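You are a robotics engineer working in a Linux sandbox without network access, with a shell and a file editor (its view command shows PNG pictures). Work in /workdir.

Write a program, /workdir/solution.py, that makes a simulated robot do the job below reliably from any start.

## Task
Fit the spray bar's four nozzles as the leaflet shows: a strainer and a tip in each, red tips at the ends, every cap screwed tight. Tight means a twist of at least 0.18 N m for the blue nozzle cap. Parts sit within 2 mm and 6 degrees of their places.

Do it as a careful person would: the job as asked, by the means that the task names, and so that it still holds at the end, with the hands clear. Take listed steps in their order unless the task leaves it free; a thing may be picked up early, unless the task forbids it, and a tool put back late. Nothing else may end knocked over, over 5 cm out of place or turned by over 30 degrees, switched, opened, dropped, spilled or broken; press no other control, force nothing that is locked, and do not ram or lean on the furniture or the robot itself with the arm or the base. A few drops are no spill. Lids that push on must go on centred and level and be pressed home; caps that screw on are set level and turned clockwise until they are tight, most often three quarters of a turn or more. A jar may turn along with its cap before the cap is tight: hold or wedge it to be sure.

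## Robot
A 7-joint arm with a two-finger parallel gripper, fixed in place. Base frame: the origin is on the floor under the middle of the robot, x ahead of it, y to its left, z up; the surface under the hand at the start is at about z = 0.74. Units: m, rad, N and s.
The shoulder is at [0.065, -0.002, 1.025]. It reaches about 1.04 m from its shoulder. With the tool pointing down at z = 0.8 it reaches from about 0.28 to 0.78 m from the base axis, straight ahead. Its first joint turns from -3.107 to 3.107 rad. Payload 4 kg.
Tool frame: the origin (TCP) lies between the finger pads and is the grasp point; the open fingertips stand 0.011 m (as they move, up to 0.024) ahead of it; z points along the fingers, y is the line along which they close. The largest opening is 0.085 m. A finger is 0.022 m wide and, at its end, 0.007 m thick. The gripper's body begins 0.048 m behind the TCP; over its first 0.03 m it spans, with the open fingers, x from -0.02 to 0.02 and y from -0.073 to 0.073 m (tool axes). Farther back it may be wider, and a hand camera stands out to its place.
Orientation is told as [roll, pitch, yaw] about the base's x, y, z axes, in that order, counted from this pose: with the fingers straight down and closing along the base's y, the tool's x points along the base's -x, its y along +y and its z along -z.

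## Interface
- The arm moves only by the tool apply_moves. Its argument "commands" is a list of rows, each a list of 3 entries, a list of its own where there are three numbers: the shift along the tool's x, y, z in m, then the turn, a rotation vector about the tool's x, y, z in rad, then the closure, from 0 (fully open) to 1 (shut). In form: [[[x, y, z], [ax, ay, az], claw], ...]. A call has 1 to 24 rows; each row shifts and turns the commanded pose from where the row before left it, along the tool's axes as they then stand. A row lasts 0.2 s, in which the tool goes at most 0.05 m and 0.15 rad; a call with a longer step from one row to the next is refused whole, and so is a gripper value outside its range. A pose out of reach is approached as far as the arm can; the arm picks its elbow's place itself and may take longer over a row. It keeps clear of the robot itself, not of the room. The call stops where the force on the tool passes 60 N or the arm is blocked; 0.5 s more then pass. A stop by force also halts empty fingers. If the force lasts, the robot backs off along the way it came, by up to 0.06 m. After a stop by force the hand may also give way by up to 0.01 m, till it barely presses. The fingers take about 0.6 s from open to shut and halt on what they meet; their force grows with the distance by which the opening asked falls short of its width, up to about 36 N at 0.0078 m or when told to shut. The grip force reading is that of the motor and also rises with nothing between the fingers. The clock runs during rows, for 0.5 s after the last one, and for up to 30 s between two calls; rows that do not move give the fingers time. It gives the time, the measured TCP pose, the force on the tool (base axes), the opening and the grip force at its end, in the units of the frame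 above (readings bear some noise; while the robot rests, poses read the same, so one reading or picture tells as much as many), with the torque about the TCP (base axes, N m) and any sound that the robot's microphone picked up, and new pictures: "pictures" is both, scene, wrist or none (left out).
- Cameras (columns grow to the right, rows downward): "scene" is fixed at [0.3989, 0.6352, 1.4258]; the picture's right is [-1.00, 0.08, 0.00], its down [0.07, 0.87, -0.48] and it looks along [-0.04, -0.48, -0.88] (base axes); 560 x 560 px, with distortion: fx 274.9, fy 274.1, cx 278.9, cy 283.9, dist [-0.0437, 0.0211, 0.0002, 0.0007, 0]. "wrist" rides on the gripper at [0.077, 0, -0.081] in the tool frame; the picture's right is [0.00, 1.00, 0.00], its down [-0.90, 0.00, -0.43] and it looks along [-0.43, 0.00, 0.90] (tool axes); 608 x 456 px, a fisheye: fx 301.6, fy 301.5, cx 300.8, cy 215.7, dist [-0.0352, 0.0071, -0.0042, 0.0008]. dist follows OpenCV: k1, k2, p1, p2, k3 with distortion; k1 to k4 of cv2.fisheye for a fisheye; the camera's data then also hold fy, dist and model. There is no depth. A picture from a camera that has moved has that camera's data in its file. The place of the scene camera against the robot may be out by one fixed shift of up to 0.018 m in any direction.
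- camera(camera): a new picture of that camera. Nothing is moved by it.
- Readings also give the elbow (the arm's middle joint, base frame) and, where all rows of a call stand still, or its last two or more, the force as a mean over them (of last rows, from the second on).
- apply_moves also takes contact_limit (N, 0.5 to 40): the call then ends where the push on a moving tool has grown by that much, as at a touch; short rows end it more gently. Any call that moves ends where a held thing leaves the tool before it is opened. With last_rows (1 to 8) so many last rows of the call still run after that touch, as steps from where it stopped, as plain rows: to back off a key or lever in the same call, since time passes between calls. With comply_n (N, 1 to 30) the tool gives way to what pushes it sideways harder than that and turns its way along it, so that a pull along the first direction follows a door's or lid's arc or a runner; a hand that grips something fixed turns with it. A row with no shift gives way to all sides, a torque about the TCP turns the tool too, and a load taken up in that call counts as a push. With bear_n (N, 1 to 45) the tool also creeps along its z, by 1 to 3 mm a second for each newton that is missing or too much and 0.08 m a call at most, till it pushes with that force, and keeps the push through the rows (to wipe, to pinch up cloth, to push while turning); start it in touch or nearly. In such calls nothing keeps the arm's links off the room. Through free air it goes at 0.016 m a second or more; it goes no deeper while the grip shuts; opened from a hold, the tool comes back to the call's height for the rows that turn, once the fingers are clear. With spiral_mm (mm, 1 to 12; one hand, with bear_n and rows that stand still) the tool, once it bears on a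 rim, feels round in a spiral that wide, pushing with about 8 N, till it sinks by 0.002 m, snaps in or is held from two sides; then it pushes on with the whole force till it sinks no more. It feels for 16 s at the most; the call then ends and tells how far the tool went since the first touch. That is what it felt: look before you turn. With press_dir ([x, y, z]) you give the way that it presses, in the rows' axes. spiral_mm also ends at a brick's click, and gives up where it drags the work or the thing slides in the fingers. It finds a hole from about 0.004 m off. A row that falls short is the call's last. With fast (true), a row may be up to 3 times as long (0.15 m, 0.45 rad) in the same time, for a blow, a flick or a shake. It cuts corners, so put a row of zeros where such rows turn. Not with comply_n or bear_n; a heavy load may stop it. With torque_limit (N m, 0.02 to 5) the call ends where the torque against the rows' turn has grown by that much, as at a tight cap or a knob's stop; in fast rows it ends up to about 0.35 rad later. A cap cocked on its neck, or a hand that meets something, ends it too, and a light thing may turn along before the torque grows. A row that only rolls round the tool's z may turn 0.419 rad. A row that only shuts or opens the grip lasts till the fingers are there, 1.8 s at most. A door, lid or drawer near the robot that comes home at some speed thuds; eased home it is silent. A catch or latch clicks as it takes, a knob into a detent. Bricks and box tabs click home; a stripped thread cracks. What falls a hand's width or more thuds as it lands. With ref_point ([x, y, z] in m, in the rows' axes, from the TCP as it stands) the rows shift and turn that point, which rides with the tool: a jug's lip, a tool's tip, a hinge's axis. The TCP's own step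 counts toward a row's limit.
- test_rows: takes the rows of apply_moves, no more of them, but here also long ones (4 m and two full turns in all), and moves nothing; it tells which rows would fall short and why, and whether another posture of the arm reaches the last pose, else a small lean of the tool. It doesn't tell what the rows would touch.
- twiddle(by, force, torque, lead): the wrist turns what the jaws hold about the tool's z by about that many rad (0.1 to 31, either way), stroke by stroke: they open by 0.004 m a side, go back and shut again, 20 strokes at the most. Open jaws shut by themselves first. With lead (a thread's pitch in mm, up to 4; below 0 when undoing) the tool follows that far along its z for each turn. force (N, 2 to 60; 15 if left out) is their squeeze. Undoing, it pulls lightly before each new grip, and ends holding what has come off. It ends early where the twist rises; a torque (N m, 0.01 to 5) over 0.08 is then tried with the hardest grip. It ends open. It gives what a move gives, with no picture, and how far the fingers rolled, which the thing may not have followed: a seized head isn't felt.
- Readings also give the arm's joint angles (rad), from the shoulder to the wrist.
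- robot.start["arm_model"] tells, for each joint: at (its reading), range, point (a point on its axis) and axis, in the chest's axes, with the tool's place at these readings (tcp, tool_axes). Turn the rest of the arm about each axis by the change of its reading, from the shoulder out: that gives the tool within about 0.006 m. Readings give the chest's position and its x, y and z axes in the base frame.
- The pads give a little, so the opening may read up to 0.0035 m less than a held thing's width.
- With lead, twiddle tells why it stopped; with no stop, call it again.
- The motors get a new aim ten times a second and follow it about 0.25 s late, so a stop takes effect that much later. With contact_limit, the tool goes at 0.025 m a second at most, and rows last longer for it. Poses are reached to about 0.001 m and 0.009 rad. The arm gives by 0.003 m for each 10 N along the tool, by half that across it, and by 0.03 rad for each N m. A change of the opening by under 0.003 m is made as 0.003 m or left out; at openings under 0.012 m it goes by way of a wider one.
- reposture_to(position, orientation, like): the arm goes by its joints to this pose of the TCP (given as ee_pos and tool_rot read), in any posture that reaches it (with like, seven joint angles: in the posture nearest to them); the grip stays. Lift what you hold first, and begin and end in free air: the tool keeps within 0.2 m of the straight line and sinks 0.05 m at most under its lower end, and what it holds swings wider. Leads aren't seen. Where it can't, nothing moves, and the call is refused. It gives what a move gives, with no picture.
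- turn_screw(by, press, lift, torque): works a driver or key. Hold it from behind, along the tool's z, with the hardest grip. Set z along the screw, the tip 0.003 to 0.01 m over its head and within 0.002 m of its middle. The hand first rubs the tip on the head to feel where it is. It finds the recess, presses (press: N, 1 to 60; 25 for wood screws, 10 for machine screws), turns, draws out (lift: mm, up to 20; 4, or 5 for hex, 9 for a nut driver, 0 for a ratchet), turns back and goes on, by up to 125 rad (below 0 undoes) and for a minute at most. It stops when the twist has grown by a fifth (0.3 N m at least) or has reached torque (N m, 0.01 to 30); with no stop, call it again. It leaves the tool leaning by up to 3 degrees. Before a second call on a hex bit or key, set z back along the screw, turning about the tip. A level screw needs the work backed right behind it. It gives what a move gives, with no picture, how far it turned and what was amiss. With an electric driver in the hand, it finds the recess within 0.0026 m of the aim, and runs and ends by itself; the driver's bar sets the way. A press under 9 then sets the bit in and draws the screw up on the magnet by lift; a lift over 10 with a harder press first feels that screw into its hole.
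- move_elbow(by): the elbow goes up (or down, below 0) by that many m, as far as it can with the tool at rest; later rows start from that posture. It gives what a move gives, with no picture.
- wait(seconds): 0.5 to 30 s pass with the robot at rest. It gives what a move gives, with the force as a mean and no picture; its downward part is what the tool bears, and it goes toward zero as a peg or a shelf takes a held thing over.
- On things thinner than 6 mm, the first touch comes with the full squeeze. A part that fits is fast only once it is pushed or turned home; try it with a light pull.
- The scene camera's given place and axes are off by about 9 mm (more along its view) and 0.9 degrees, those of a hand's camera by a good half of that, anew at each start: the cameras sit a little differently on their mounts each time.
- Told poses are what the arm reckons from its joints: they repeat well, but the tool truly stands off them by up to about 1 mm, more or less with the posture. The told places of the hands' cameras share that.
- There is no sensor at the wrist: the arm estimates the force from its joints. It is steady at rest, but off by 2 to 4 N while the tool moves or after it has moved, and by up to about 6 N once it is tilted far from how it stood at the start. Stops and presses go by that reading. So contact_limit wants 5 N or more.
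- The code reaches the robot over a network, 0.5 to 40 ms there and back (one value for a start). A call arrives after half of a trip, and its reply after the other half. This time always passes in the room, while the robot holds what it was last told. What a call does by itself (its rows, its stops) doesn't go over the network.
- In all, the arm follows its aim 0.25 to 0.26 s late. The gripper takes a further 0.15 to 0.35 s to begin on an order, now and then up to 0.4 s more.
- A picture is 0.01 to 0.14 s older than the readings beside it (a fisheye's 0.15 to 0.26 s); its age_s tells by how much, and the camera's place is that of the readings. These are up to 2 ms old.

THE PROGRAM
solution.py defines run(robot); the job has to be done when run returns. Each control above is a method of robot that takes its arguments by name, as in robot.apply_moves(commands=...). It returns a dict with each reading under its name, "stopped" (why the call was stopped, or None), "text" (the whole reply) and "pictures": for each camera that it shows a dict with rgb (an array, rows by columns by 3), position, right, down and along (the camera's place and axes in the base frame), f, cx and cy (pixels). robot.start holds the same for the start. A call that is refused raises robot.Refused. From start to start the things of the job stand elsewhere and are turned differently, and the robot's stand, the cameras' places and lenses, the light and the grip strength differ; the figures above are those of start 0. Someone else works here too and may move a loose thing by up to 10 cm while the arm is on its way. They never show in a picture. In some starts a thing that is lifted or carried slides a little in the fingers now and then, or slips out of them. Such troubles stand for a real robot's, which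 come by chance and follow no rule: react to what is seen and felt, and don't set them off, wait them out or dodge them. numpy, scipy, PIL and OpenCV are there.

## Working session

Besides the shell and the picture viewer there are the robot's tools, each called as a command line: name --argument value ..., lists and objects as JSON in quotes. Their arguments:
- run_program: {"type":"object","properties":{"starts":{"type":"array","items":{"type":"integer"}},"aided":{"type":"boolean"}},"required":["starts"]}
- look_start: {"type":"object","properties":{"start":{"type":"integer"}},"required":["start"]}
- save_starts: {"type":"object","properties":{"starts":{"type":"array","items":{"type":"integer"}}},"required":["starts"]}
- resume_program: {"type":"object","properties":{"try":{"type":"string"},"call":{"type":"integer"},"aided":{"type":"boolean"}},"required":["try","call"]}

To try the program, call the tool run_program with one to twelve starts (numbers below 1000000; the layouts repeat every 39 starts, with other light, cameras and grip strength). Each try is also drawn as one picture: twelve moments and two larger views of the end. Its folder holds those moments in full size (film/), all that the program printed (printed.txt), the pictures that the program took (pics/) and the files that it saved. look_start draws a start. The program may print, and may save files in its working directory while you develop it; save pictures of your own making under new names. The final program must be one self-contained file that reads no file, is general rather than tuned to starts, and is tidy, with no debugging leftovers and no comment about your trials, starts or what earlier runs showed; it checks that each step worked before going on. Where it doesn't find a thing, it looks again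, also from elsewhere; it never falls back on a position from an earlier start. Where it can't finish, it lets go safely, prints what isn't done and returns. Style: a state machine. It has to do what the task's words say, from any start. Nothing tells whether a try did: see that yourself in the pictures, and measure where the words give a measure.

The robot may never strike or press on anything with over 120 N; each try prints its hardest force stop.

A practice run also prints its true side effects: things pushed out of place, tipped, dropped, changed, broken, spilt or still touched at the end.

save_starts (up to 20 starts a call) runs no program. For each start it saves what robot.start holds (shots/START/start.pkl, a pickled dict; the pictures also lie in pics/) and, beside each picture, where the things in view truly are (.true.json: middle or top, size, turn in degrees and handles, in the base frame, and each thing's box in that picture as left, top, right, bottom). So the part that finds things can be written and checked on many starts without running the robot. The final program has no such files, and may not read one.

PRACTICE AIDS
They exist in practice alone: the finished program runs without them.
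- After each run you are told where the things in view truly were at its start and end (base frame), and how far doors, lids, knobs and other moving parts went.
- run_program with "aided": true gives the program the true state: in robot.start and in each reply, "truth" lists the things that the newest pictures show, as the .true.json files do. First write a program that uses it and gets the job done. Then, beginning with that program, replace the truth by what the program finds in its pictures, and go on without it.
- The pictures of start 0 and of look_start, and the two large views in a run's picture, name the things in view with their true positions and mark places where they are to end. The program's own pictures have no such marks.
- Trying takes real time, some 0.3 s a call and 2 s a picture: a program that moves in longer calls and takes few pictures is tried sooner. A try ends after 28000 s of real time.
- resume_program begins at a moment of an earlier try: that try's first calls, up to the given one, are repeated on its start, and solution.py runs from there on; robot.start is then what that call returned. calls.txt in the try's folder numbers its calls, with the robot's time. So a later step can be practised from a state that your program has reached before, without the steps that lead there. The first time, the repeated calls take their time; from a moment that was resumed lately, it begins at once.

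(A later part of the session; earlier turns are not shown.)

run_program --starts '[29,5,0]' --aided true

```text
start 29: the program ran to its end; ended at 447 s after 321 calls; force stops 0; side effects: none; picture: runs/011_start29/film.png
truly, at the start (base frame, m): grey spray bar middle [0.455, 0.343, 0.786], turned -46.0 degrees; nozzle strainer middle [0.172, 0.599, 0.755], turned 97.0 degrees; red spray tip middle [0.294, 0.294, 0.757], turned 97.0 degrees; nozzle strainer middle [0.251, 0.631, 0.761], turned -90.0 degrees; yellow spray tip middle [0.346, 0.193, 0.757], turned 81.0 degrees; nozzle strainer middle [0.227, 0.44, 0.761], turned 76.0 degrees; yellow spray tip middle [0.459, 0.17, 0.757], turned 125.0 degrees; nozzle strainer middle [0.277, 0.514, 0.761], turned -46.0 degrees; red spray tip middle [0.322, 0.265, 0.757], turned -179.0 degrees; blue nozzle cap middle [0.534, 0.145, 0.755], turned 20.0 degrees; blue nozzle cap middle [0.632, 0.048, 0.755], turned -72.0 degrees; blue nozzle cap middle [0.666, 0.225, 0.755], turned -177.0 degrees; blue nozzle cap middle [0.614, 0.136, 0.755], turned 134.0 degrees; spray bar kit board middle [0.414, 0.306, 0.749], turned -46.0 degrees
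truly, at the end (base frame, m): grey spray bar middle [0.455, 0.343, 0.786], turned -46.0 degrees; red spray tip middle [0.361, 0.442, 0.835], turned 102.0 degrees; yellow spray tip middle [0.423, 0.376, 0.835], turned 92.0 degrees; yellow spray tip middle [0.485, 0.311, 0.835], turned 158.0 degrees; red spray tip middle [0.548, 0.247, 0.835], turned 160.0 degrees; blue nozzle cap middle [0.534, 0.145, 0.755], turned 20.0 degrees; blue nozzle cap middle [0.632, 0.048, 0.755], turned -72.0 degrees; blue nozzle cap middle [0.666, 0.225, 0.755], turned -177.0 degrees; blue nozzle cap middle [0.614, 0.136, 0.755], turned 134.0 degrees; blue resist-coated plate middle [-0.345, 0.447, 1.052], turned -45.0 degrees; plate cassette middle [-0.403, 0.389, 0.979], turned -45.0 degrees
 as much as was asked; the commanded pose now lies on the row's line, as far along as the tool got
== 410s c278 v60 cap0 recover
== 412s c280 v60 cap0 search
== 412s c280 v60 cap0 inspect
   elbow [1.337, 0.48, -1.052, 2.0, 0.749, 0.768, -0.843]
Setback: the arm was stopped: stopped in row 1: the force on the tool changed by as much as was asked; the commanded pose now lies on the row's line, as far along as the tool got
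== 415s c284 v60 cap0 recover
== 417s c286 v60 cap0 search
== 417s c286 v60 cap0 inspect
   elbow [1.342, 0.476, -1.047, 2.002, 0.747, 0.766, -0.843]
Setback: the arm was stopped: stopped in row 1: the force on the tool changed by as much as was asked; the commanded pose now lies on the row's line, as far along as the tool got
== 421s c290 v60 cap0 recover
== 422s c292 v60 cap0 search
== 422s c292 v60 cap0 inspect
   elbow [1.347, 0.475, -1.042, 2.002, 0.745, 0.764, -0.843]
Setback: the arm was stopped: stopped in row 1: the force on the tool changed by as much as was asked; the commanded pose now lies on the row's line, as far along as the tool got
== 426s c296 v60 cap0 recover
== 427s c298 v60 cap0 search
== 427s c298 v60 cap0 inspect
   elbow [1.347, 0.475, -1.04, 2.0, 0.742, 0.764, -0.84]
Setback: the arm was stopped: stopped in row 1: the force on the tool changed by as much as was asked; the commanded pose now lies on the row's line, as far along as the tool got
== 431s c302 v60 cap0 recover
== 432s c304 v60 cap0 search
== 432s c304 v60 cap0 inspect
   elbow [1.349, 0.469, -1.037, 2.005, 0.74, 0.757, -0.841]
Setback: the arm was stopped: stopped in row 1: the force on the tool changed by as much as was asked; the commanded pose now lies on the row's line, as far along as the tool got
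== 436s c308 v60 cap0 recover
== 438s c310 v60 cap0 search
== 438s c310 v60 cap0 inspect
   elbow [1.339, 0.482, -1.059, 2.004, 0.761, 0.773, -0.862]
Setback: the arm was stopped: stopped in row 1: the force on the tool changed by as much as was asked; the commanded pose now lies on the row's line, as far along as the tool got
== 441s c314 v60 cap0 recover
== 443s c316 v60 cap0 search
== 443s c316 v60 cap0 inspect
   elbow [1.344, 0.48, -1.056, 2.002, 0.759, 0.773, -0.859]
Setback: the arm was stopped: stopped in row 1: the force on the tool changed by as much as was asked; the commanded pose now lies on the row's line, as far along as the tool got
== 446s c320 v60 cap0 give_up
Not done: cap on nozzle 1, cap on nozzle 2, cap on nozzle 3, cap on nozzle 4

start 5: the program ran to its end; ended at 1376 s after 588 calls; force stops 0; side effects: none; picture: runs/011_start5/film.png
truly, at the start (base frame, m): grey spray bar middle [0.498, 0.389, 0.786], turned -45.0 degrees; nozzle strainer middle [0.23, 0.547, 0.761], turned -45.0 degrees; red spray tip middle [0.264, 0.368, 0.757], turned 178.0 degrees; nozzle strainer middle [0.233, 0.646, 0.748], turned -163.0 degrees; yellow spray tip middle [0.424, 0.344, 0.754], turned -177.0 degrees; nozzle strainer middle [0.315, 0.508, 0.761], turned -54.0 degrees; yellow spray tip middle [0.411, 0.204, 0.757], turned -170.0 degrees; nozzle strainer middle [0.315, 0.555, 0.761], turned -45.0 degrees; red spray tip middle [0.379, 0.388, 0.754], turned 153.0 degrees; blue nozzle cap middle [0.625, 0.191, 0.755], turned 130.0 degrees; blue nozzle cap middle [0.662, 0.122, 0.755], turned -45.0 degrees; blue nozzle cap middle [0.702, 0.254, 0.755], turned -38.0 degrees; blue nozzle cap middle [0.742, 0.2, 0.755], turned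 -92.0 degrees; spray bar kit board middle [0.458, 0.351, 0.749], turned -45.0 degrees
truly, at the end (base frame, m): grey spray bar middle [0.498, 0.39, 0.786], turned -45.0 degrees; red spray tip middle [0.4, 0.485, 0.835], turned 168.0 degrees; yellow spray tip middle [0.529, 0.359, 0.835], turned -130.0 degrees; yellow spray tip middle [0.464, 0.422, 0.835], turned 7.0 degrees; red spray tip middle [0.593, 0.295, 0.835], turned -80.0 degrees; blue nozzle cap middle [0.401, 0.486, 0.826], turned 125.0 degrees; blue nozzle cap middle [0.465, 0.422, 0.826], turned -14.0 degrees; blue nozzle cap middle [0.529, 0.359, 0.826], turned -24.0 degrees; blue nozzle cap middle [0.593, 0.296, 0.826], turned -87.0 degrees; spray bar kit board middle [0.458, 0.351, 0.749], turned -45.0 degrees; spray bar leaflet middle [0.622, 0.643, 0.873], turned -38.0 degrees
force: 0.0', 'joint angles: [0.62, 0.843, -0.075, 1.234, 0.075, 1.058, -0.333]', 'fingers rolled: 4.067', 'strokes: 4', 'stopped: the twist at the wrist rose to the torque asked for']
   tight cap foot [527.52 359.44 815.07] tilt 1.7 az 16 sc 0.68 [true-est [ 1.21 -0.51  1.53] T0]
== 1219s c549 v111 cap2 next_step
== 1219s c549 v111 cap3 search
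== 1219s c549 v111 cap3 inspect
   measured cap foot [741.42 201.03 746.63] tilt 0.0 az -0 sc 0.90 [true-est [ 0.58 -1.03 -1.03] T0]
   grasp twist -0 lean 12 h 10.5 shift 1.0 spare 14 room 25.0 land None
== 1228s c555 v113 cap3 pick
   hover cap foot [741.47 200.88 746.63] tilt 0.0 az 3 sc 0.86 [true-est [ 0.53 -0.88 -1.03] T0] [ 0.05 -0.15 -0.01]
   gripped cap foot [-2.73 -0.33 29.55] tilt 168.1 az 1 sc 0.86 0.0309
   held v115 [-0.23 -0.06  0.01] 0.76 free [-1.44 -0.05  1.74] [-0.32  0.38] 0.83 ('true', array([0.28, 0.7 , 0.09]), 0)
== 1244s c566 v115 cap3 insert
   held v116 [-1.68  0.02 -0.  ] 0.63 free [-1.68 -0.02 -0.06] [-1.86  0.16] 0.67 ('true', array([-0.02,  0.71, -1.82]), 0)
   target red tip foot [592.97 296.43 824.16] tilt 0.0 az 11 sc 0.66 [true-est [ 1.03 -0.43 -0.66] T0] [ 0.48  0.16 20.54]
   aimed [ 0.16 -0.33  9.  ]
   lowered [-0.12  0.05 -5.5 ] None [-0.8, 0.7, 4.7]
== 1260s c576 v116 cap3 check
   seated cap foot [591.66 295.8  820.67] tilt 0.0 az 134 sc 0.84 [true-est [1.34 0.2  1.93] T0] [-0.82 -0.47 -5.95]
     free cap foot [591.75 295.73 820.76] tilt 0.5 az 114 sc 0.85 [true-est [1.29 0.2  1.84] T0]
== 1261s c578 v117 cap3 tighten
   twiddle ['clock: 1332.6', 'ee_pos: [0.5922, 0.2958, 0.8463]', 'tool_rot: [0.003, 0.011, 1.159]', 'wrist_force: [0.2, 0.3, 0.5]', 'mean force: [0.16, 0.18, 0.42]', 'torque: [-0.1, -0.06, -0.23]', 'width: 0.0469', 'grasp_force: 0.1', 'joint angles: [0.721, 0.918, 0.473, 1.129, -0.396, 1.189, -2.244]', 'fingers rolled: 14.992', 'strokes: 6']
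   twiddle ['clock: 1370.6', 'ee_pos: [0.5924, 0.2965, 0.8458]', 'tool_rot: [0.007, -0.01, -2.824]', 'wrist_force: [-0.6, 0.6, -0.4]', 'mean force: [-0.71, 0.65, -0.34]', 'torque: [-0.05, -0.14, -0.09]', 'width: 0.0459', 'grasp_force: 0.0', 'joint angles: [0.478, 0.897, -0.066, 1.112, 0.063, 1.145, -0.229]', 'fingers rolled: 3.857', 'strokes: 4', 'stopped: the twist at the wrist rose to the torque asked for']
   tight cap foot [591.86 296.32 815.6 ] tilt 2.0 az -121 sc 0.57 [true-est [ 1.31 -0.05  1.  ] T0]
== 1373s c586 v118 cap3 next_step
== 1373s c586 v118 [] finish
All four nozzles are fitted and their caps are tight.

start 0: the program ran to its end; ended at 991 s after 476 calls; force stops 0; side effects: spray cap3 is still touched; picture: runs/011_start0/film.png
truly, at the start (base frame, m): grey spray bar middle [0.541, 0.291, 0.786], turned -46.0 degrees; nozzle strainer middle [0.276, 0.454, 0.761], turned -46.0 degrees; red spray tip middle [0.319, 0.288, 0.757], turned -35.0 degrees; nozzle strainer middle [0.295, 0.511, 0.761], turned -83.0 degrees; yellow spray tip middle [0.396, 0.12, 0.751], turned -167.0 degrees; nozzle strainer middle [0.313, 0.345, 0.761], turned -83.0 degrees; yellow spray tip middle [0.459, 0.092, 0.757], turned 16.0 degrees; nozzle strainer middle [0.361, 0.46, 0.761], turned -46.0 degrees; red spray tip middle [0.393, 0.155, 0.757], turned -37.0 degrees; blue nozzle cap middle [0.671, 0.08, 0.755], turned 72.0 degrees; blue nozzle cap middle [0.7, 0.021, 0.755], turned -46.0 degrees; blue nozzle cap middle [0.714, 0.147, 0.755], turned -13.0 degrees; blue nozzle cap middle [0.813, 0.119, 0.755], turned 43.0 degrees; spray bar kit board middle [0.501, 0.254, 0.749], turned -46.0 degrees
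truly, at the end (base frame, m): grey spray bar middle [0.541, 0.291, 0.786], turned -46.0 degrees; red spray tip middle [0.635, 0.196, 0.835], turned -62.0 degrees; yellow spray tip middle [0.509, 0.324, 0.835], turned -180.0 degrees; yellow spray tip middle [0.571, 0.26, 0.835], turned 26.0 degrees; red spray tip middle [0.445, 0.388, 0.835], turned -86.0 degrees; blue nozzle cap middle [0.445, 0.389, 0.826], turned 95.0 degrees; blue nozzle cap middle [0.508, 0.324, 0.826], turned -20.0 degrees; blue nozzle cap middle [0.571, 0.26, 0.826], turned 21.0 degrees; blue nozzle cap middle [0.633, 0.196, 0.9], turned 44.0 degrees; spray bar kit board middle [0.501, 0.254, 0.749], turned -46.0 degrees; spray bar leaflet middle [0.703, 0.45, 0.873], turned -43.0 degrees
ert
   held v95 [-1.78  0.17  0.01] 0.59 free [-3.18  0.36  2.04] [-1.8   1.32] 0.70 ('true', array([-1.02,  0.75,  0.07]), 0)
   target red tip foot [634.98 196.3  823.97] tilt 0.0 az -8 sc 0.17 [true-est [ 0.02 -0.3  -0.47] T0] [ 0.77  0.08 20.6 ]
Setback: the nozzle is not to be seen where it was
== 965s c445 v95 cap3 recover
== 966s c446 v95 cap3 insert
   held v96 [-1.78  0.2   0.  ] 0.58 free [-3.33  0.4   2.21] [-1.42  0.67] 0.67 ('true', array([-0.99,  0.5 , -0.35]), 0)
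   target red tip foot [635.15 196.19 823.97] tilt 0.0 az -9 sc 0.16 [true-est [-0.15 -0.19 -0.47] T0] [ 0.94 -0.03 20.6 ]
Setback: the nozzle is not to be seen where it was
== 969s c450 v96 cap3 recover
== 970s c451 v96 cap3 insert
   held v97 [-1.74  0.14  0.  ] 0.57 free [-3.17  0.36  2.03] [-1.29  1.71] 0.69 ('true', array([-1.16,  0.38, -0.96]), 0)
   target red tip foot [635.07 196.22 823.97] tilt 0.0 az -10 sc 0.16 [true-est [-0.07 -0.22 -0.47] T0] [ 0.86 -0.   20.6 ]
Setback: the nozzle is not to be seen where it was
== 974s c455 v97 cap3 recover
== 975s c456 v97 cap3 insert
   held v98 [-1.78  0.2   0.01] 0.59 free [-3.22  0.33  2.09] [-1.78  1.09] 0.70 ('true', array([-1.28,  0.13, -1.01]), 0)
   target red tip foot [635.14 196.1  823.97] tilt 0.0 az -10 sc 0.15 [true-est [-0.14 -0.1  -0.47] T0] [ 0.93 -0.12 20.6 ]
Setback: the nozzle is not to be seen where it was
== 978s c460 v98 cap3 recover
== 979s c461 v98 cap3 insert
   held v99 [-1.77  0.18  0.  ] 0.57 free [-3.13  0.32  1.99] [-1.7   1.26] 0.69 ('true', array([-0.85,  0.56, -0.18]), 0)
   target red tip foot [635.3  196.14 823.97] tilt 0.0 az -9 sc 0.14 [true-est [-0.3  -0.14 -0.47] T0] [ 1.09 -0.08 20.6 ]
Setback: the nozzle is not to be seen where it was
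== 982s c465 v99 cap3 recover
== 983s c466 v99 cap3 insert
   held v100 [-1.78  0.16  0.  ] 0.58 free [-3.25  0.38  2.1 ] [-1.63  0.69] 0.66 ('true', array([-0.72,  0.37, -0.35]), 0)
   target red tip foot [635.26 196.01 823.97] tilt 0.0 az -9 sc 0.14 [true-est [-0.26 -0.01 -0.47] T0] [ 1.04 -0.21 20.6 ]
Setback: the nozzle is not to be seen where it was
== 986s c470 v100 cap3 recover
== 987s c471 v100 cap3 insert
   held v101 [-1.78  0.19  0.  ] 0.60 free [-3.29  0.36  2.17] [-1.87  1.18] 0.71 ('true', array([-0.62,  0.34, -0.85]), 0)
   target red tip foot [635.22 196.19 823.97] tilt 0.0 az -9 sc 0.13 [true-est [-0.22 -0.19 -0.47] T0] [ 1.01 -0.03 20.6 ]
Setback: the nozzle is not to be seen where it was
== 990s c475 v101 cap3 give_up
Not done: cap on nozzle 4
```

```bash
cd /workdir && cut -c1-260 runs/011_start5/printed.txt | grep -v -E "^== .*(next_step|search)$" | head -220
```

```text
== 0s c0 v0 strainer0 find_bar
== 11s c3 v2 strainer0 measure_bar
   elbow [0.403, 0.845, -0.278, 1.094, -0.229, 1.312, 1.836]
   bar [496.13 390.83 826.62] -44.46155839523462 0.17089081940845574 [4, 4, 2, 3, 3, 4, 2, 3] [  2.32  -2.36 -10.16]
== 55s c31 v9 strainer0 survey
   loose [('strainer', [739.0, 523.0], np.float64(0.56)), ('yellow tip', [411.0, 206.0], 1.0), ('cap', [662.0, 123.0], 1.0), ('cap', [741.0, 201.0], 1.0), ('cap', [701.0, 254.0], 1.0), ('strainer', [482.0, 234.0], np.float64(0.58)), ('strainer', [317.0, 509.0]
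== 70s c40 v12 strainer0 inspect
   measured strainer foot [314.88 508.59 746.46] tilt 0.0 az -0 sc 0.94 [true-est [ 0.12 -0.59 -0.96] T0]
   grasp twist -58 lean 0 h 29.5 shift 0.0 spare 14 room 9.9 land None
== 79s c46 v14 strainer0 pick
   hover strainer foot [315.16 508.53 746.46] tilt 0.0 az -1 sc 0.94 [true-est [-0.16 -0.53 -0.96] T0] [ 0.27 -0.06  0.  ]
   gripped strainer foot [ 0.8  -0.47 49.04] tilt 179.6 az 157 sc 0.94 0.0197
   held v16 [-0.33 -0.09  0.  ] 0.78 free [-2.02 -0.06  2.28] [ 0.47 -1.33] 0.83 ('true', array([-0.15,  0.1 , -0.04]), 0)
== 96s c57 v16 strainer0 insert
   held v17 [-0.36  0.08  0.  ] 0.58 free [-2.12  0.18  2.48] [1.08 1.  ] 0.64 ('true', array([-0.25,  0.16, -0.04]), 0)
   target nozzle foot [400.04 485.63 825.62] tilt 0.0 az -114 sc 0.82 [ 0.25  0.25 -0.  ]
   aimed [-0.12 -0.02  2.64]
   lowered [ -0.32   0.28 -25.86] stopped in row 18: the force on the tool changed by as much as was asked; the commanded pose now lies on the row's line, as far along as the tool got [0.2, 0.8, 0.8]
== 111s c66 v17 strainer0 check
   seated strainer foot [399.61 485.67 799.53] tilt 0.0 az 45 sc 0.78 [true-est [ 0.39 -0.67 -1.03] T0] [ -0.17   0.29 -27.09]
     free strainer foot [398.35 484.44 800.42] tilt 4.6 az 46 sc 0.84 [true-est [ 0.79 -0.34 -1.87] T0]
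== 113s c68 v18 strainer1 inspect
   measured strainer foot [314.57 555.36 746.26] tilt 0.0 az -0 sc 0.90 [true-est [ 0.43 -0.36 -0.76] T0]
   grasp twist 45 lean 0 h 29.5 shift 0.0 spare 14 room 13.4 land None
== 121s c74 v20 strainer1 pick
   hover strainer foot [314.24 555.28 746.27] tilt 0.0 az 118 sc 0.87 [true-est [ 0.76 -0.28 -0.77] T0] [-0.33 -0.08  0.  ]
   gripped strainer foot [-0.35  0.13 50.33] tilt 179.9 az -27 sc 0.87 0.0197
   held v22 [-0.18 -0.06  0.  ] 0.80 free [-0.76  0.02  0.8 ] [0.71 1.08] 0.81 ('true', array([-0.46,  0.78, -0.23]), 1)
== 137s c85 v22 strainer1 insert
   held v23 [-0.3  -0.05  0.  ] 0.44 free [-1.46  0.31  1.29] [ 2.72 -7.07] 0.51 ('true', array([0.35, 0.39, 0.07]), 2)
   target nozzle foot [464.21 422.36 825.62] tilt 0.0 az -92 sc 0.77 [ 0.19  0.01 -0.  ]
   aimed [-0.78 -0.02  4.04]
   lowered [ -0.02   0.41 -27.05] None [-0.3, 1.3, 4.5]
== 155s c97 v23 strainer1 check
   seated strainer foot [463.95 422.9  799.43] tilt 0.0 az 19 sc 0.78 [true-est [ 0.05 -0.9  -0.93] T0] [ -0.06   0.55 -27.19]
     free strainer foot [462.69 422.6  800.16] tilt 3.4 az 22 sc 0.81 [true-est [ 0.46 -0.95 -1.64] T0]
== 157s c99 v24 strainer2 inspect
   measured strainer foot [229.86 547.44 746.43] tilt 0.0 az -0 sc 0.92 [true-est [ 0.14 -0.44 -0.93] T0]
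   grasp twist -7 lean 0 h 29.5 shift 0.0 spare 14 room 17.8 land None
== 166s c105 v26 strainer2 pick
   hover strainer foot [229.82 547.38 746.44] tilt 0.0 az 60 sc 0.91 [true-est [ 0.18 -0.38 -0.94] T0] [-0.03 -0.06  0.  ]
   gripped strainer foot [-0.83 -0.12 49.46] tilt 179.7 az 53 sc 0.91 0.0187
   held v28 [ 0.14 -0.04 -0.  ] 0.82 free [-1.09 -0.05  1.68] [3.71 2.17] 0.87 ('true', array([-0.24,  0.28, -0.06]), 1)
== 181s c116 v28 strainer2 insert
   held v29 [-0.1  -0.02  0.  ] 0.50 free [-0.98  0.24  1.1 ] [ 1.46 -5.75] 0.56 ('true', array([0.29, 0.38, 0.34]), 1)
   target nozzle foot [528.48 359.2  825.62] tilt 0.0 az -105 sc 0.82 [ 0.23 -0.1   0.  ]
   aimed [ 0.36 -0.08  3.41]
   lowered [  0.06   0.12 -26.19] stopped in row 18: the force on the tool changed by as much as was asked; the commanded pose now lies on the row's line, as far along as the tool got [0.4, 0.9, 2.1]
== 199s c127 v29 strainer2 check
   seated strainer foot [528.42 359.43 799.43] tilt 0.0 az -4 sc 0.83 [true-est [ 0.58 -0.43 -0.93] T0] [  0.17   0.12 -27.19]
     free strainer foot [528.34 359.84 800.18] tilt 0.8 az -19 sc 0.83 [true-est [ 0.45 -0.77 -1.68] T0]
== 201s c129 v30 strainer3 inspect
   measured strainer foot [242.24 634.24 746.74] tilt 83.0 az 130 sc 0.71 [true-est [ 0.61 -0.05 -0.63] T84]
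   grasp twist 60 lean 0 h 29.0 shift 0.0 spare 14 room 17.2 land strainer foot [196.87 500.84 752.97] tilt 83.0 az 160 sc 0.71
== 211s c135 v32 strainer3 pick
   hover strainer foot [242.02 634.26 747.41] tilt 84.3 az 130 sc 0.68 [true-est [ 0.88 -0.08 -0.94] T84] [-0.28  0.03  0.31]
   gripped strainer foot [-28.8    0.44  23.03] tilt 95.5 az -0 sc 0.68 0.0187
   held v34 [-0.35  0.05  0.  ] 0.69 free [ 0.18 -0.06 -1.02] [-0.15 -0.9 ] 0.71 ('true', array([-0.63,  1.04,  0.94]), 83)
== 228s c145 v34 strainer3 set_down
   landed [-0.29  0.3   0.19]
== 242s c150 v34 strainer3 inspect
   measured strainer foot [196.84 501.47 752.79] tilt 83.0 az 161 sc 0.72 [true-est [ 0.72 -0.45 -0.68] T84]
   grasp twist -89 lean 50 h 29.0 shift 3.5 spare 14 room 25.0 land strainer foot [302.28 436.45 746.62] tilt 0.0 az -154 sc 0.72
== 254s c157 v36 strainer3 pick
   hover strainer foot [196.86 501.14 753.  ] tilt 83.4 az 161 sc 0.63 [true-est [ 0.67 -0.23 -0.78] T84] [ 0.04 -0.22  0.09]
   gripped strainer foot [13.43 -0.2  44.22] tilt 146.5 az -179 sc 0.63 0.019
   held v38 [ 0.38 -0.13 -0.  ] 0.64 free [ 0.99 -0.11 -0.98] [0.19 0.28] 0.66 ('true', array([-0.15, -0.33,  1.18]), 83)
== 272s c167 v38 strainer3 set_down
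   landed [-0.39  0.1   0.74]
== 289s c173 v38 strainer3 inspect
   measured strainer foot [301.55 436.62 746.49] tilt 0.0 az -0 sc 0.91 [true-est [ 0.45 -0.62 -0.99] T0]
   grasp twist 5 lean 0 h 29.5 shift 0.0 spare 14 room 25.0 land None
== 300s c179 v40 strainer3 pick
   hover strainer foot [301.58 436.97 746.49] tilt 0.0 az 79 sc 0.93 [true-est [ 0.42 -0.97 -0.99] T0] [0.03 0.35 0.  ]
   gripped strainer foot [-0.16  0.29 49.01] tilt 179.9 az -90 sc 0.93 0.019
   held v42 [-0.34 -0.15  0.  ] 0.82 free [-1.42  0.03  1.46] [ 3.39 -3.56] 0.85 ('true', array([-0.63,  1.1 , -0.01]), 1)
== 314s c189 v42 strainer3 insert
   held v43 [-0.56 -0.06  0.  ] 0.53 free [-1.56 -0.07  1.37] [-0.25 -0.53] 0.55 ('true', array([-0.23,  1.12,  0.39]), 1)
   target nozzle foot [592.8  296.34 825.62] tilt 0.0 az -147 sc 0.77 [ 0.32  0.07 -0.  ]
   aimed [ 0.07 -0.    3.27]
   lowered [  0.17  -0.   -25.53] stopped in row 18: the force on the tool changed by as much as was asked; the commanded pose now lies on the row's line, as far along as the tool got [-0.3, 0.4, 1.2]
== 328s c196 v43 strainer3 check
   seated strainer foot [592.7  296.49 799.45] tilt 0.0 az 2 sc 0.76 [true-est [ 0.3  -0.49 -0.95] T0] [  0.21   0.22 -27.17]
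     free strainer foot [592.71 296.8  800.53] tilt 1.1 az -2 sc 0.76 [true-est [ 0.01 -0.79 -2.03] T0]
== 330s c198 v44 red tip0 inspect
   measured red tip foot [264.1  368.03 746.67] tilt 0.0 az -0 sc 0.96 [true-est [-0.1  -0.03 -1.17] T0]
   grasp twist 6 lean 0 h 17.0 shift 0.0 spare 14 room 25.0 land None
== 339s c204 v46 red tip0 pick
   hover red tip foot [263.8  367.86 746.67] tilt 0.0 az 82 sc 0.97 [true-est [ 0.2   0.14 -1.17] T0] [-0.3  -0.17 -0.  ]
   gripped red tip foot [-0.23 -0.26 36.73] tilt 179.9 az -90 sc 0.97 0.0119
   held v48 [ 0.28 -0.06 -0.  ] 0.90 free [ 0.29 -0.13  0.08] [-0.47 -0.02] 0.91 ('true', array([0.72, 0.69, 0.17]), 2)
== 355s c215 v48 red tip0 insert
   held v49 [ 0.27  0.07 -0.  ] 0.93 free [ 0.29 -0.08  0.02] [-0.13  0.84] 0.93 ('true', array([0.15, 0.73, 0.38]), 2)
   target strainer foot [399.52 485.63 799.54] tilt 0.0 az 42 sc 0.79 [true-est [ 0.48 -0.63 -1.04] T0] [-0.26  0.25  3.91]
   aimed [0.66 0.33 7.15]
   lowered [ 0.36  0.03 -1.95] None [0.4, 0.6, 3.6]
== 370s c227 v49 red tip0 check
   seated red tip foot [399.92 486.3  824.2 ] tilt 0.0 az 79 sc 0.96 [true-est [ 1.08 -0.3  -0.7 ] T0] [ 0.14  0.92 -2.42]
     free red tip foot [399.67 485.88 824.09] tilt 2.3 az 60 sc 0.96 [true-est [ 1.09 -0.29 -0.58] T0]
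== 372s c229 v50 yellow tip1 inspect
   measured yellow tip foot [410.4  204.73 763.04] tilt 180.0 az -72 sc 0.94 [true-est [ 0.6  -0.73  5.46] T0]
   grasp twist -27 lean -10 h 7.2 shift 3.5 spare 14 room 3.3 land yellow tip foot [271.38 430.68 759.18] tilt 110.0 az -33 sc 0.94
== 381s c235 v52 yellow tip1 pick
   hover yellow tip foot [411.69 204.95 763.04] tilt 179.6 az -89 sc 0.57 [true-est [-0.69 -0.88  5.46] T0] [ 1.29  0.15 -0.  ]
   gripped yellow tip foot [-5.22  0.31 12.65] tilt 9.9 az 1 sc 0.57 0.019
   held v54 [ 0.25  0.19 -0.  ] 0.19 free [0.1  0.21 0.05] [-1.11 -1.7 ] 0.19 ('true', array([-1.79,  0.25, -6.24]), 3)
== 399s c246 v54 yellow tip1 set_down
   landed [-0.02  0.46  1.05]
== 414s c251 v54 yellow tip1 inspect
   measured yellow tip foot [276.47 423.8  758.21] tilt 107.0 az 140 sc 0.89 [true-est [ 0.92 -0.92 -0.85] T108]
   grasp twist -98 lean 50 h 7.2 shift 3.5 spare 14 room 13.4 land yellow tip foot [535.62 178.67 749.28] tilt 45.0 az -72 sc 0.89
== 424s c257 v56 yellow tip1 pick
   hover yellow tip foot [276.05 423.42 758.23] tilt 107.2 az 139 sc 0.89 [true-est [ 1.26 -0.61 -0.83] T108] [-0.34 -0.31 -0.01]
   gripped yellow tip foot [ 2.48  0.2  23.64] tilt 122.9 az -180 sc 0.89 0.019
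   held v58 [ 0.15 -0.1   0.  ] 0.85 free [-0.55 -0.12  0.89] [-0.17  0.58] 0.86 ('true', array([-0.19, -0.98,  1.07]), 107)
== 442s c267 v58 yellow tip1 set_down
   landed [-0.29 -0.06 -0.11]
== 458s c272 v58 yellow tip1 inspect
   measured yellow tip foot [536.03 178.57 749.07] tilt 42.0 az -69 sc 0.90 [true-est [ 0.22 -0.38 -1.62] T42]
   grasp twist -87 lean -42 h 17.0 shift 0.0 spare 14 room 25.0 land None
== 468s c278 v60 yellow tip1 pick
   hover yellow tip foot [536.13 177.94 749.19] tilt 43.4 az -69 sc 0.91 [true-est [ 0.02  0.43 -1.54] T42] [ 0.19 -0.81 -0.08]
   gripped yellow tip foot [-0.43  0.02 36.93] tilt 178.5 az -9 sc 0.91 0.0116
   held v62 [ 0.63 -0.24  0.  ] 0.78 free [-0.09 -0.34  0.75] [0.75 0.24] 0.80 ('true', array([ 0.81, -0.16,  1.35]), 42)
== 486s c288 v62 yellow tip1 insert
   held v63 [ 0.69 -0.09  0.  ] 0.60 free [ 0.37 -0.07  0.56] [ 0.55 -1.58] 0.60 ('true', array([0.41, 1.17, 0.89]), 1)
   target strainer foot [463.78 423.03 799.43] tilt 0.0 az 31 sc 0.74 [true-est [ 0.22 -1.03 -0.93] T0] [-0.23  0.68  3.81]
   aimed [-0.17  0.5   6.65]
   lowered [ 0.19  0.45 -1.35] None [-0.5, -0.4, 3.6]
== 503s c300 v63 yellow tip1 check
   seated yellow tip foot [464.02 423.6  824.18] tilt 0.0 az 71 sc 0.96 [true-est [-0.02 -0.6  -0.68] T0] [ 0.01  1.25 -2.44]
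     free yellow tip foot [463.77 423.33 823.9 ] tilt 1.4 az 54 sc 0.96 [true-est [ 0.06 -0.56 -0.4 ] T0]
== 505s c302 v64 yellow tip2 inspect
   measured yellow tip foot [415.57 336.33 758.04] tilt 107.0 az 46 sc 0.85 [true-est [ 0.77 -0.22 -0.68] T107]
   grasp twist 7 lean 10 h 7.2 shift 0.0 spare 14 room 8.5 land yellow tip foot [546.42 153.69 758.4 ] tilt 107.0 az 107 sc 0.85
== 513s c308 v66 yellow tip2 pick
   hover yellow tip foot [415.61 335.79 758.16] tilt 108.0 az 46 sc 0.86 [true-est [ 0.76  0.37 -0.61] T107] [ 0.01 -0.58 -0.07]
   gripped yellow tip foot [-6.45  0.28 15.97] tilt 62.1 az -0 sc 0.86 0.0187
   held v68 [ 0.21 -0.03  0.  ] 0.85 free [-0.72 -0.01  1.51] [0.52 0.09] 0.89 ('true', array([0.68, 0.57, 0.74]), 107)
== 531s c319 v68 yellow tip2 set_down
   landed [ 0.49  0.38 -0.2 ]
== 545s c324 v68 yellow tip2 inspect
   measured yellow tip foot [546.55 154.39 757.98] tilt 107.0 az 106 sc 0.88 [true-est [ 0.43 -0.98 -0.62] T107]
   grasp twist 89 lean -10 h 7.2 shift 6.5 spare 14 room 25.0 land yellow tip foot [536.1  167.25 749.28] tilt 45.0 az 108 sc 0.88
== 555s c330 v70 yellow tip2 pick
   hover yellow tip foot [546.47 154.16 758.01] tilt 107.2 az 106 sc 0.83 [true-est [ 0.56 -0.72 -0.6 ] T107] [-0.13 -0.26 -0.02]
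   gripped yellow tip foot [-13.87  -0.29  19.1 ] tilt 82.8 az -0 sc 0.83 0.0187
   held v72 [-0.06 -0.17  0.  ] 0.83 free [-0.45 -0.11  0.54] [ 0.01 -0.35] 0.85 ('true', array([-0.72, -0.03,  0.74]), 107)
== 572s c340 v72 yellow tip2 set_down
   elbow [-0.25, 0.852, -0.222, 1.403, -0.67, 1.367, 2.257]
   landed [0.82 0.19 0.24]
== 588s c346 v72 yellow tip2 inspect
   measured yellow tip foot [536.69 167.97 748.61] tilt 42.0 az 109 sc 0.87 [true-est [ 0.83 -1.24 -1.16] T42]
   grasp twist -89 lean 42 h 17.0 shift 0.0 spare 14 room 15.3 land None
== 598s c352 v74 yellow tip2 pick
   elbow [0.934, 0.785, 0.305, 1.388, 0.485, 1.306, -2.126]
   hover yellow tip foot [536.44 167.71 748.61] tilt 42.0 az 109 sc 0.95 [true-est [ 1.04 -0.99 -1.16] T42] [-0.22 -0.25 -0.  ]
   gripped yellow tip foot [ 0.47  0.25 37.21] tilt 179.8 az -55 sc 0.95 0.0116
   held v76 [-0.13  0.08 -0.  ] 0.86 free [ 0.14  0.2  -0.05] [-1.65 -1.06] 0.89 ('true', array([ 0.17, -0.45,  1.72]), 42)
== 618s c363 v76 yellow tip2 insert
   held v77 [-0.06 -0.09 -0.  ] 0.50 free [ 0.12 -0.01 -0.06] [-1.23 -0.68] 0.54 ('true', array([0.18, 0.4 , 0.9 ]), 1)
   target strainer foot [528.56 359.46 799.43] tilt 0.0 az 31 sc 0.84 [true-est [ 0.44 -0.46 -0.93] T0] [0.31 0.15 3.81]
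   aimed [0.31 0.01 6.37]
   lowered [ 0.31 -0.09 -1.93] None [-1.3, -1.6, 5.1]
== 634s c372 v77 yellow tip2 check
   seated yellow tip foot [528.63 359.07 824.26] tilt 0.0 az 3 sc 0.96 [true-est [ 0.37 -0.07 -0.76] T0] [ 0.37 -0.24 -2.37]
     free yellow tip foot [528.28 358.97 823.76] tilt 1.2 az -10 sc 0.97 [true-est [ 0.48  0.07 -0.26] T0]
== 635s c374 v78 red tip3 inspect
   measured red tip foot [373.15 379.2  758.02] tilt 107.0 az 59 sc 0.86 [true-est [ 0.11 -0.58 -0.66] T107]
   grasp twist 13 lean 5 h 7.2 shift 6.5 spare 14 room 3.5 land red tip foot [541.52 160.18 750.24] tilt 50.0 az 107 sc 0.86
== 643s c380 v80 red tip3 pick
   hover red tip foot [372.99 378.7  758.22] tilt 108.6 az 58 sc 0.78 [true-est [ 0.27  0.03 -0.54] T107] [-0.16 -0.62 -0.12]
   gripped red tip foot [-13.25   0.06  16.85] tilt 66.1 az 0 sc 0.78 0.0187
   held v82 [ 0.05 -0.04  0.  ] 0.73 free [-1.49 -0.06  1.77] [-0.57  0.37] 0.79 ('true', array([0.12, 0.3 , 0.55]), 107)
== 660s c391 v82 red tip3 set_down
   elbow [-0.264, 0.941, -0.141, 1.353, -0.808, 1.51, 2.368]
   landed [-0.33  0.77  1.39]
== 680s c397 v82 red tip3 inspect
   elbow [0.84, 0.363, 0.644, 1.965, -0.386, 0.649, 0.33]
   measured red tip foot [540.59 162.19 748.86] tilt 42.0 az 108 sc 0.91 [true-est [ 0.76 -0.52 -0.4 ] T41]
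   grasp twist -90 lean 42 h 17.0 shift 0.0 spare 14 room 19.6 land None
== 691s c404 v84 red tip3 pick
   elbow [0.97, 0.805, 0.403, 1.377, 0.421, 1.293, -2.08]
   hover red tip foot [540.3  162.15 748.84] tilt 41.8 az 108 sc 0.94 [true-est [ 1.04 -0.45 -0.41] T41] [-0.28 -0.07  0.01]
   gripped red tip foot [-1.   -0.36 36.52] tilt 179.8 az 74 sc 0.94 0.0116
   held v86 [-0.11  0.01 -0.  ] 0.88 free [ 0.11 -0.21  0.13] [-2.42  1.27] 0.90 ('true', array([ 0.19, -0.18,  0.59]), 42)
== 712s c416 v86 red tip3 insert
   held v87 [-0.05 -0.11  0.  ] 0.78 free [-0.13 -0.18  0.11] [-0.19  1.03] 0.80 ('true', array([-0.32, -0.13,  0.37]), 2)
   target strainer foot [592.88 296.51 799.46] tilt 0.0 az 26 sc 0.72 [true-est [ 0.12 -0.51 -0.96] T0] [0.39 0.24 3.83]
   aimed [0.46 0.44 6.95]
   lowered [ 0.33 -0.13 -1.85] None [-1.9, 2.0, 3.3]
== 729s c428 v87 red tip3 check
   seated red tip foot [593.03 296.4  824.16] tilt 0.0 az 15 sc 0.95 [true-est [-0.03 -0.4  -0.66] T0] [ 0.54  0.13 -2.46]
     free red tip foot [592.38 296.14 823.72] tilt 2.0 az 16 sc 0.97 [true-est [ 0.23 -0.25 -0.22] T0]
== 731s c430 v88 cap0 inspect
   elbow [1.192, 0.321, -0.977, 2.138, 0.606, 0.646, -0.782]
== 741s c435 v89 cap0 inspect
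   elbow [1.401, 0.487, -0.572, 1.785, 0.482, 0.73, -0.55]
== 748s c440 v90 cap0 inspect
   measured cap foot [624.57 192.05 746.3 ] tilt 0.0 az -180 sc 0.93 [true-est [ 0.43 -1.05 -0.7 ] T0]
   grasp twist 28 lean 0 h 10.5 shift 0.0 spare 14 room 11.9 land None
== 760s c446 v92 cap0 pick
   hover cap foot [624.65 191.92 746.3 ] tilt 0.0 az 168 sc 0.88 [true-est [ 0.35 -0.92 -0.7 ] T0] [ 0.08 -0.13 -0.01]
   gripped cap foot [-0.16 -0.25 29.1 ] tilt 179.7 az 158 sc 0.88 0.0316
   held v94 [ 0.1  -0.03  0.01] 0.74 free [-1.17 -0.05  1.84] [-0.73  0.27] 0.86 ('true', array([-0.47,  0.6 , -0.2 ]), 0)
== 776s c457 v94 cap0 insert
   held v95 [0.16 0.03 0.01] 0.69 free [-1.08  0.06  1.7 ] [-1.71 -0.47] 0.77 ('true', array([-0.08,  0.48,  0.4 ]), 0)
   target red tip foot [399.66 486.28 824.2 ] tilt 0.0 az 68 sc 0.97 [true-est [ 1.34 -0.28 -0.7 ] T0] [-0.12  0.9  20.58]
   aimed [-0.24  0.29  9.18]
   lowered [-0.24  0.39 -0.02] stopped in row 9: the force on the tool changed by as much as was asked; the commanded pose now lies on the row's line, as far along as the tool got [0.3, 0.9, 0.7]
   spiralled [-0.77 -2.06 -4.33] stopped in row 3: it sank and bears again, or is held from two sides; the commanded pose is now the measured one [2.2, 1.2, 0.4]
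== 801s c467 v95 cap0 check
   seated cap foot [399.42 484.53 820.83] tilt 0.0 az -101 sc 0.85 [true-est [1.58 0.47 1.77] T0] [-0.36 -0.85 -5.8 ]
     free cap foot [399.54 484.69 821.05] tilt 0.5 az -138 sc 0.85 [true-est [1.51 0.36 1.55] T0]
== 802s c469 v96 cap0 tighten
   twiddle ['clock: 872.4', 'ee_pos: [0.4001, 0.4851, 0.8463]', 'tool_rot: [0.004, -0.009, 1.587]', 'wrist_force: [1.0, 0.5, -0.8]', 'mean force: [0.95, 0.27, -0.88]', 'torque: [-0.06, 0.2, -0.15]', 'width: 0.0469', 'grasp_force: 0.1', 'joint angles: [1.145, 0
   twiddle ['clock: 900.7', 'ee_pos: [0.4, 0.4858, 0.8447]', 'tool_rot: [-0.002, -0.01, 1.918]', 'wrist_force: [1.0, 0.7, 1.1]', 'mean force: [0.93, 0.69, 1.12]', 'torque: [-0.04, 0.17, -0.09]', 'width: 0.0473', 'grasp_force: 0.0', 'joint angles: [1.108, 0.853
   tight cap foot [399.46 485.28 816.2 ] tilt 1.1 az 9 sc 0.78 [true-est [ 1.36 -0.31  0.4 ] T0]
== 903s c477 v97 cap1 inspect
   measured cap foot [662.16 123.18 746.5 ] tilt 0.0 az -0 sc 0.92 [true-est [-0.16 -1.18 -0.9 ] T0]
```

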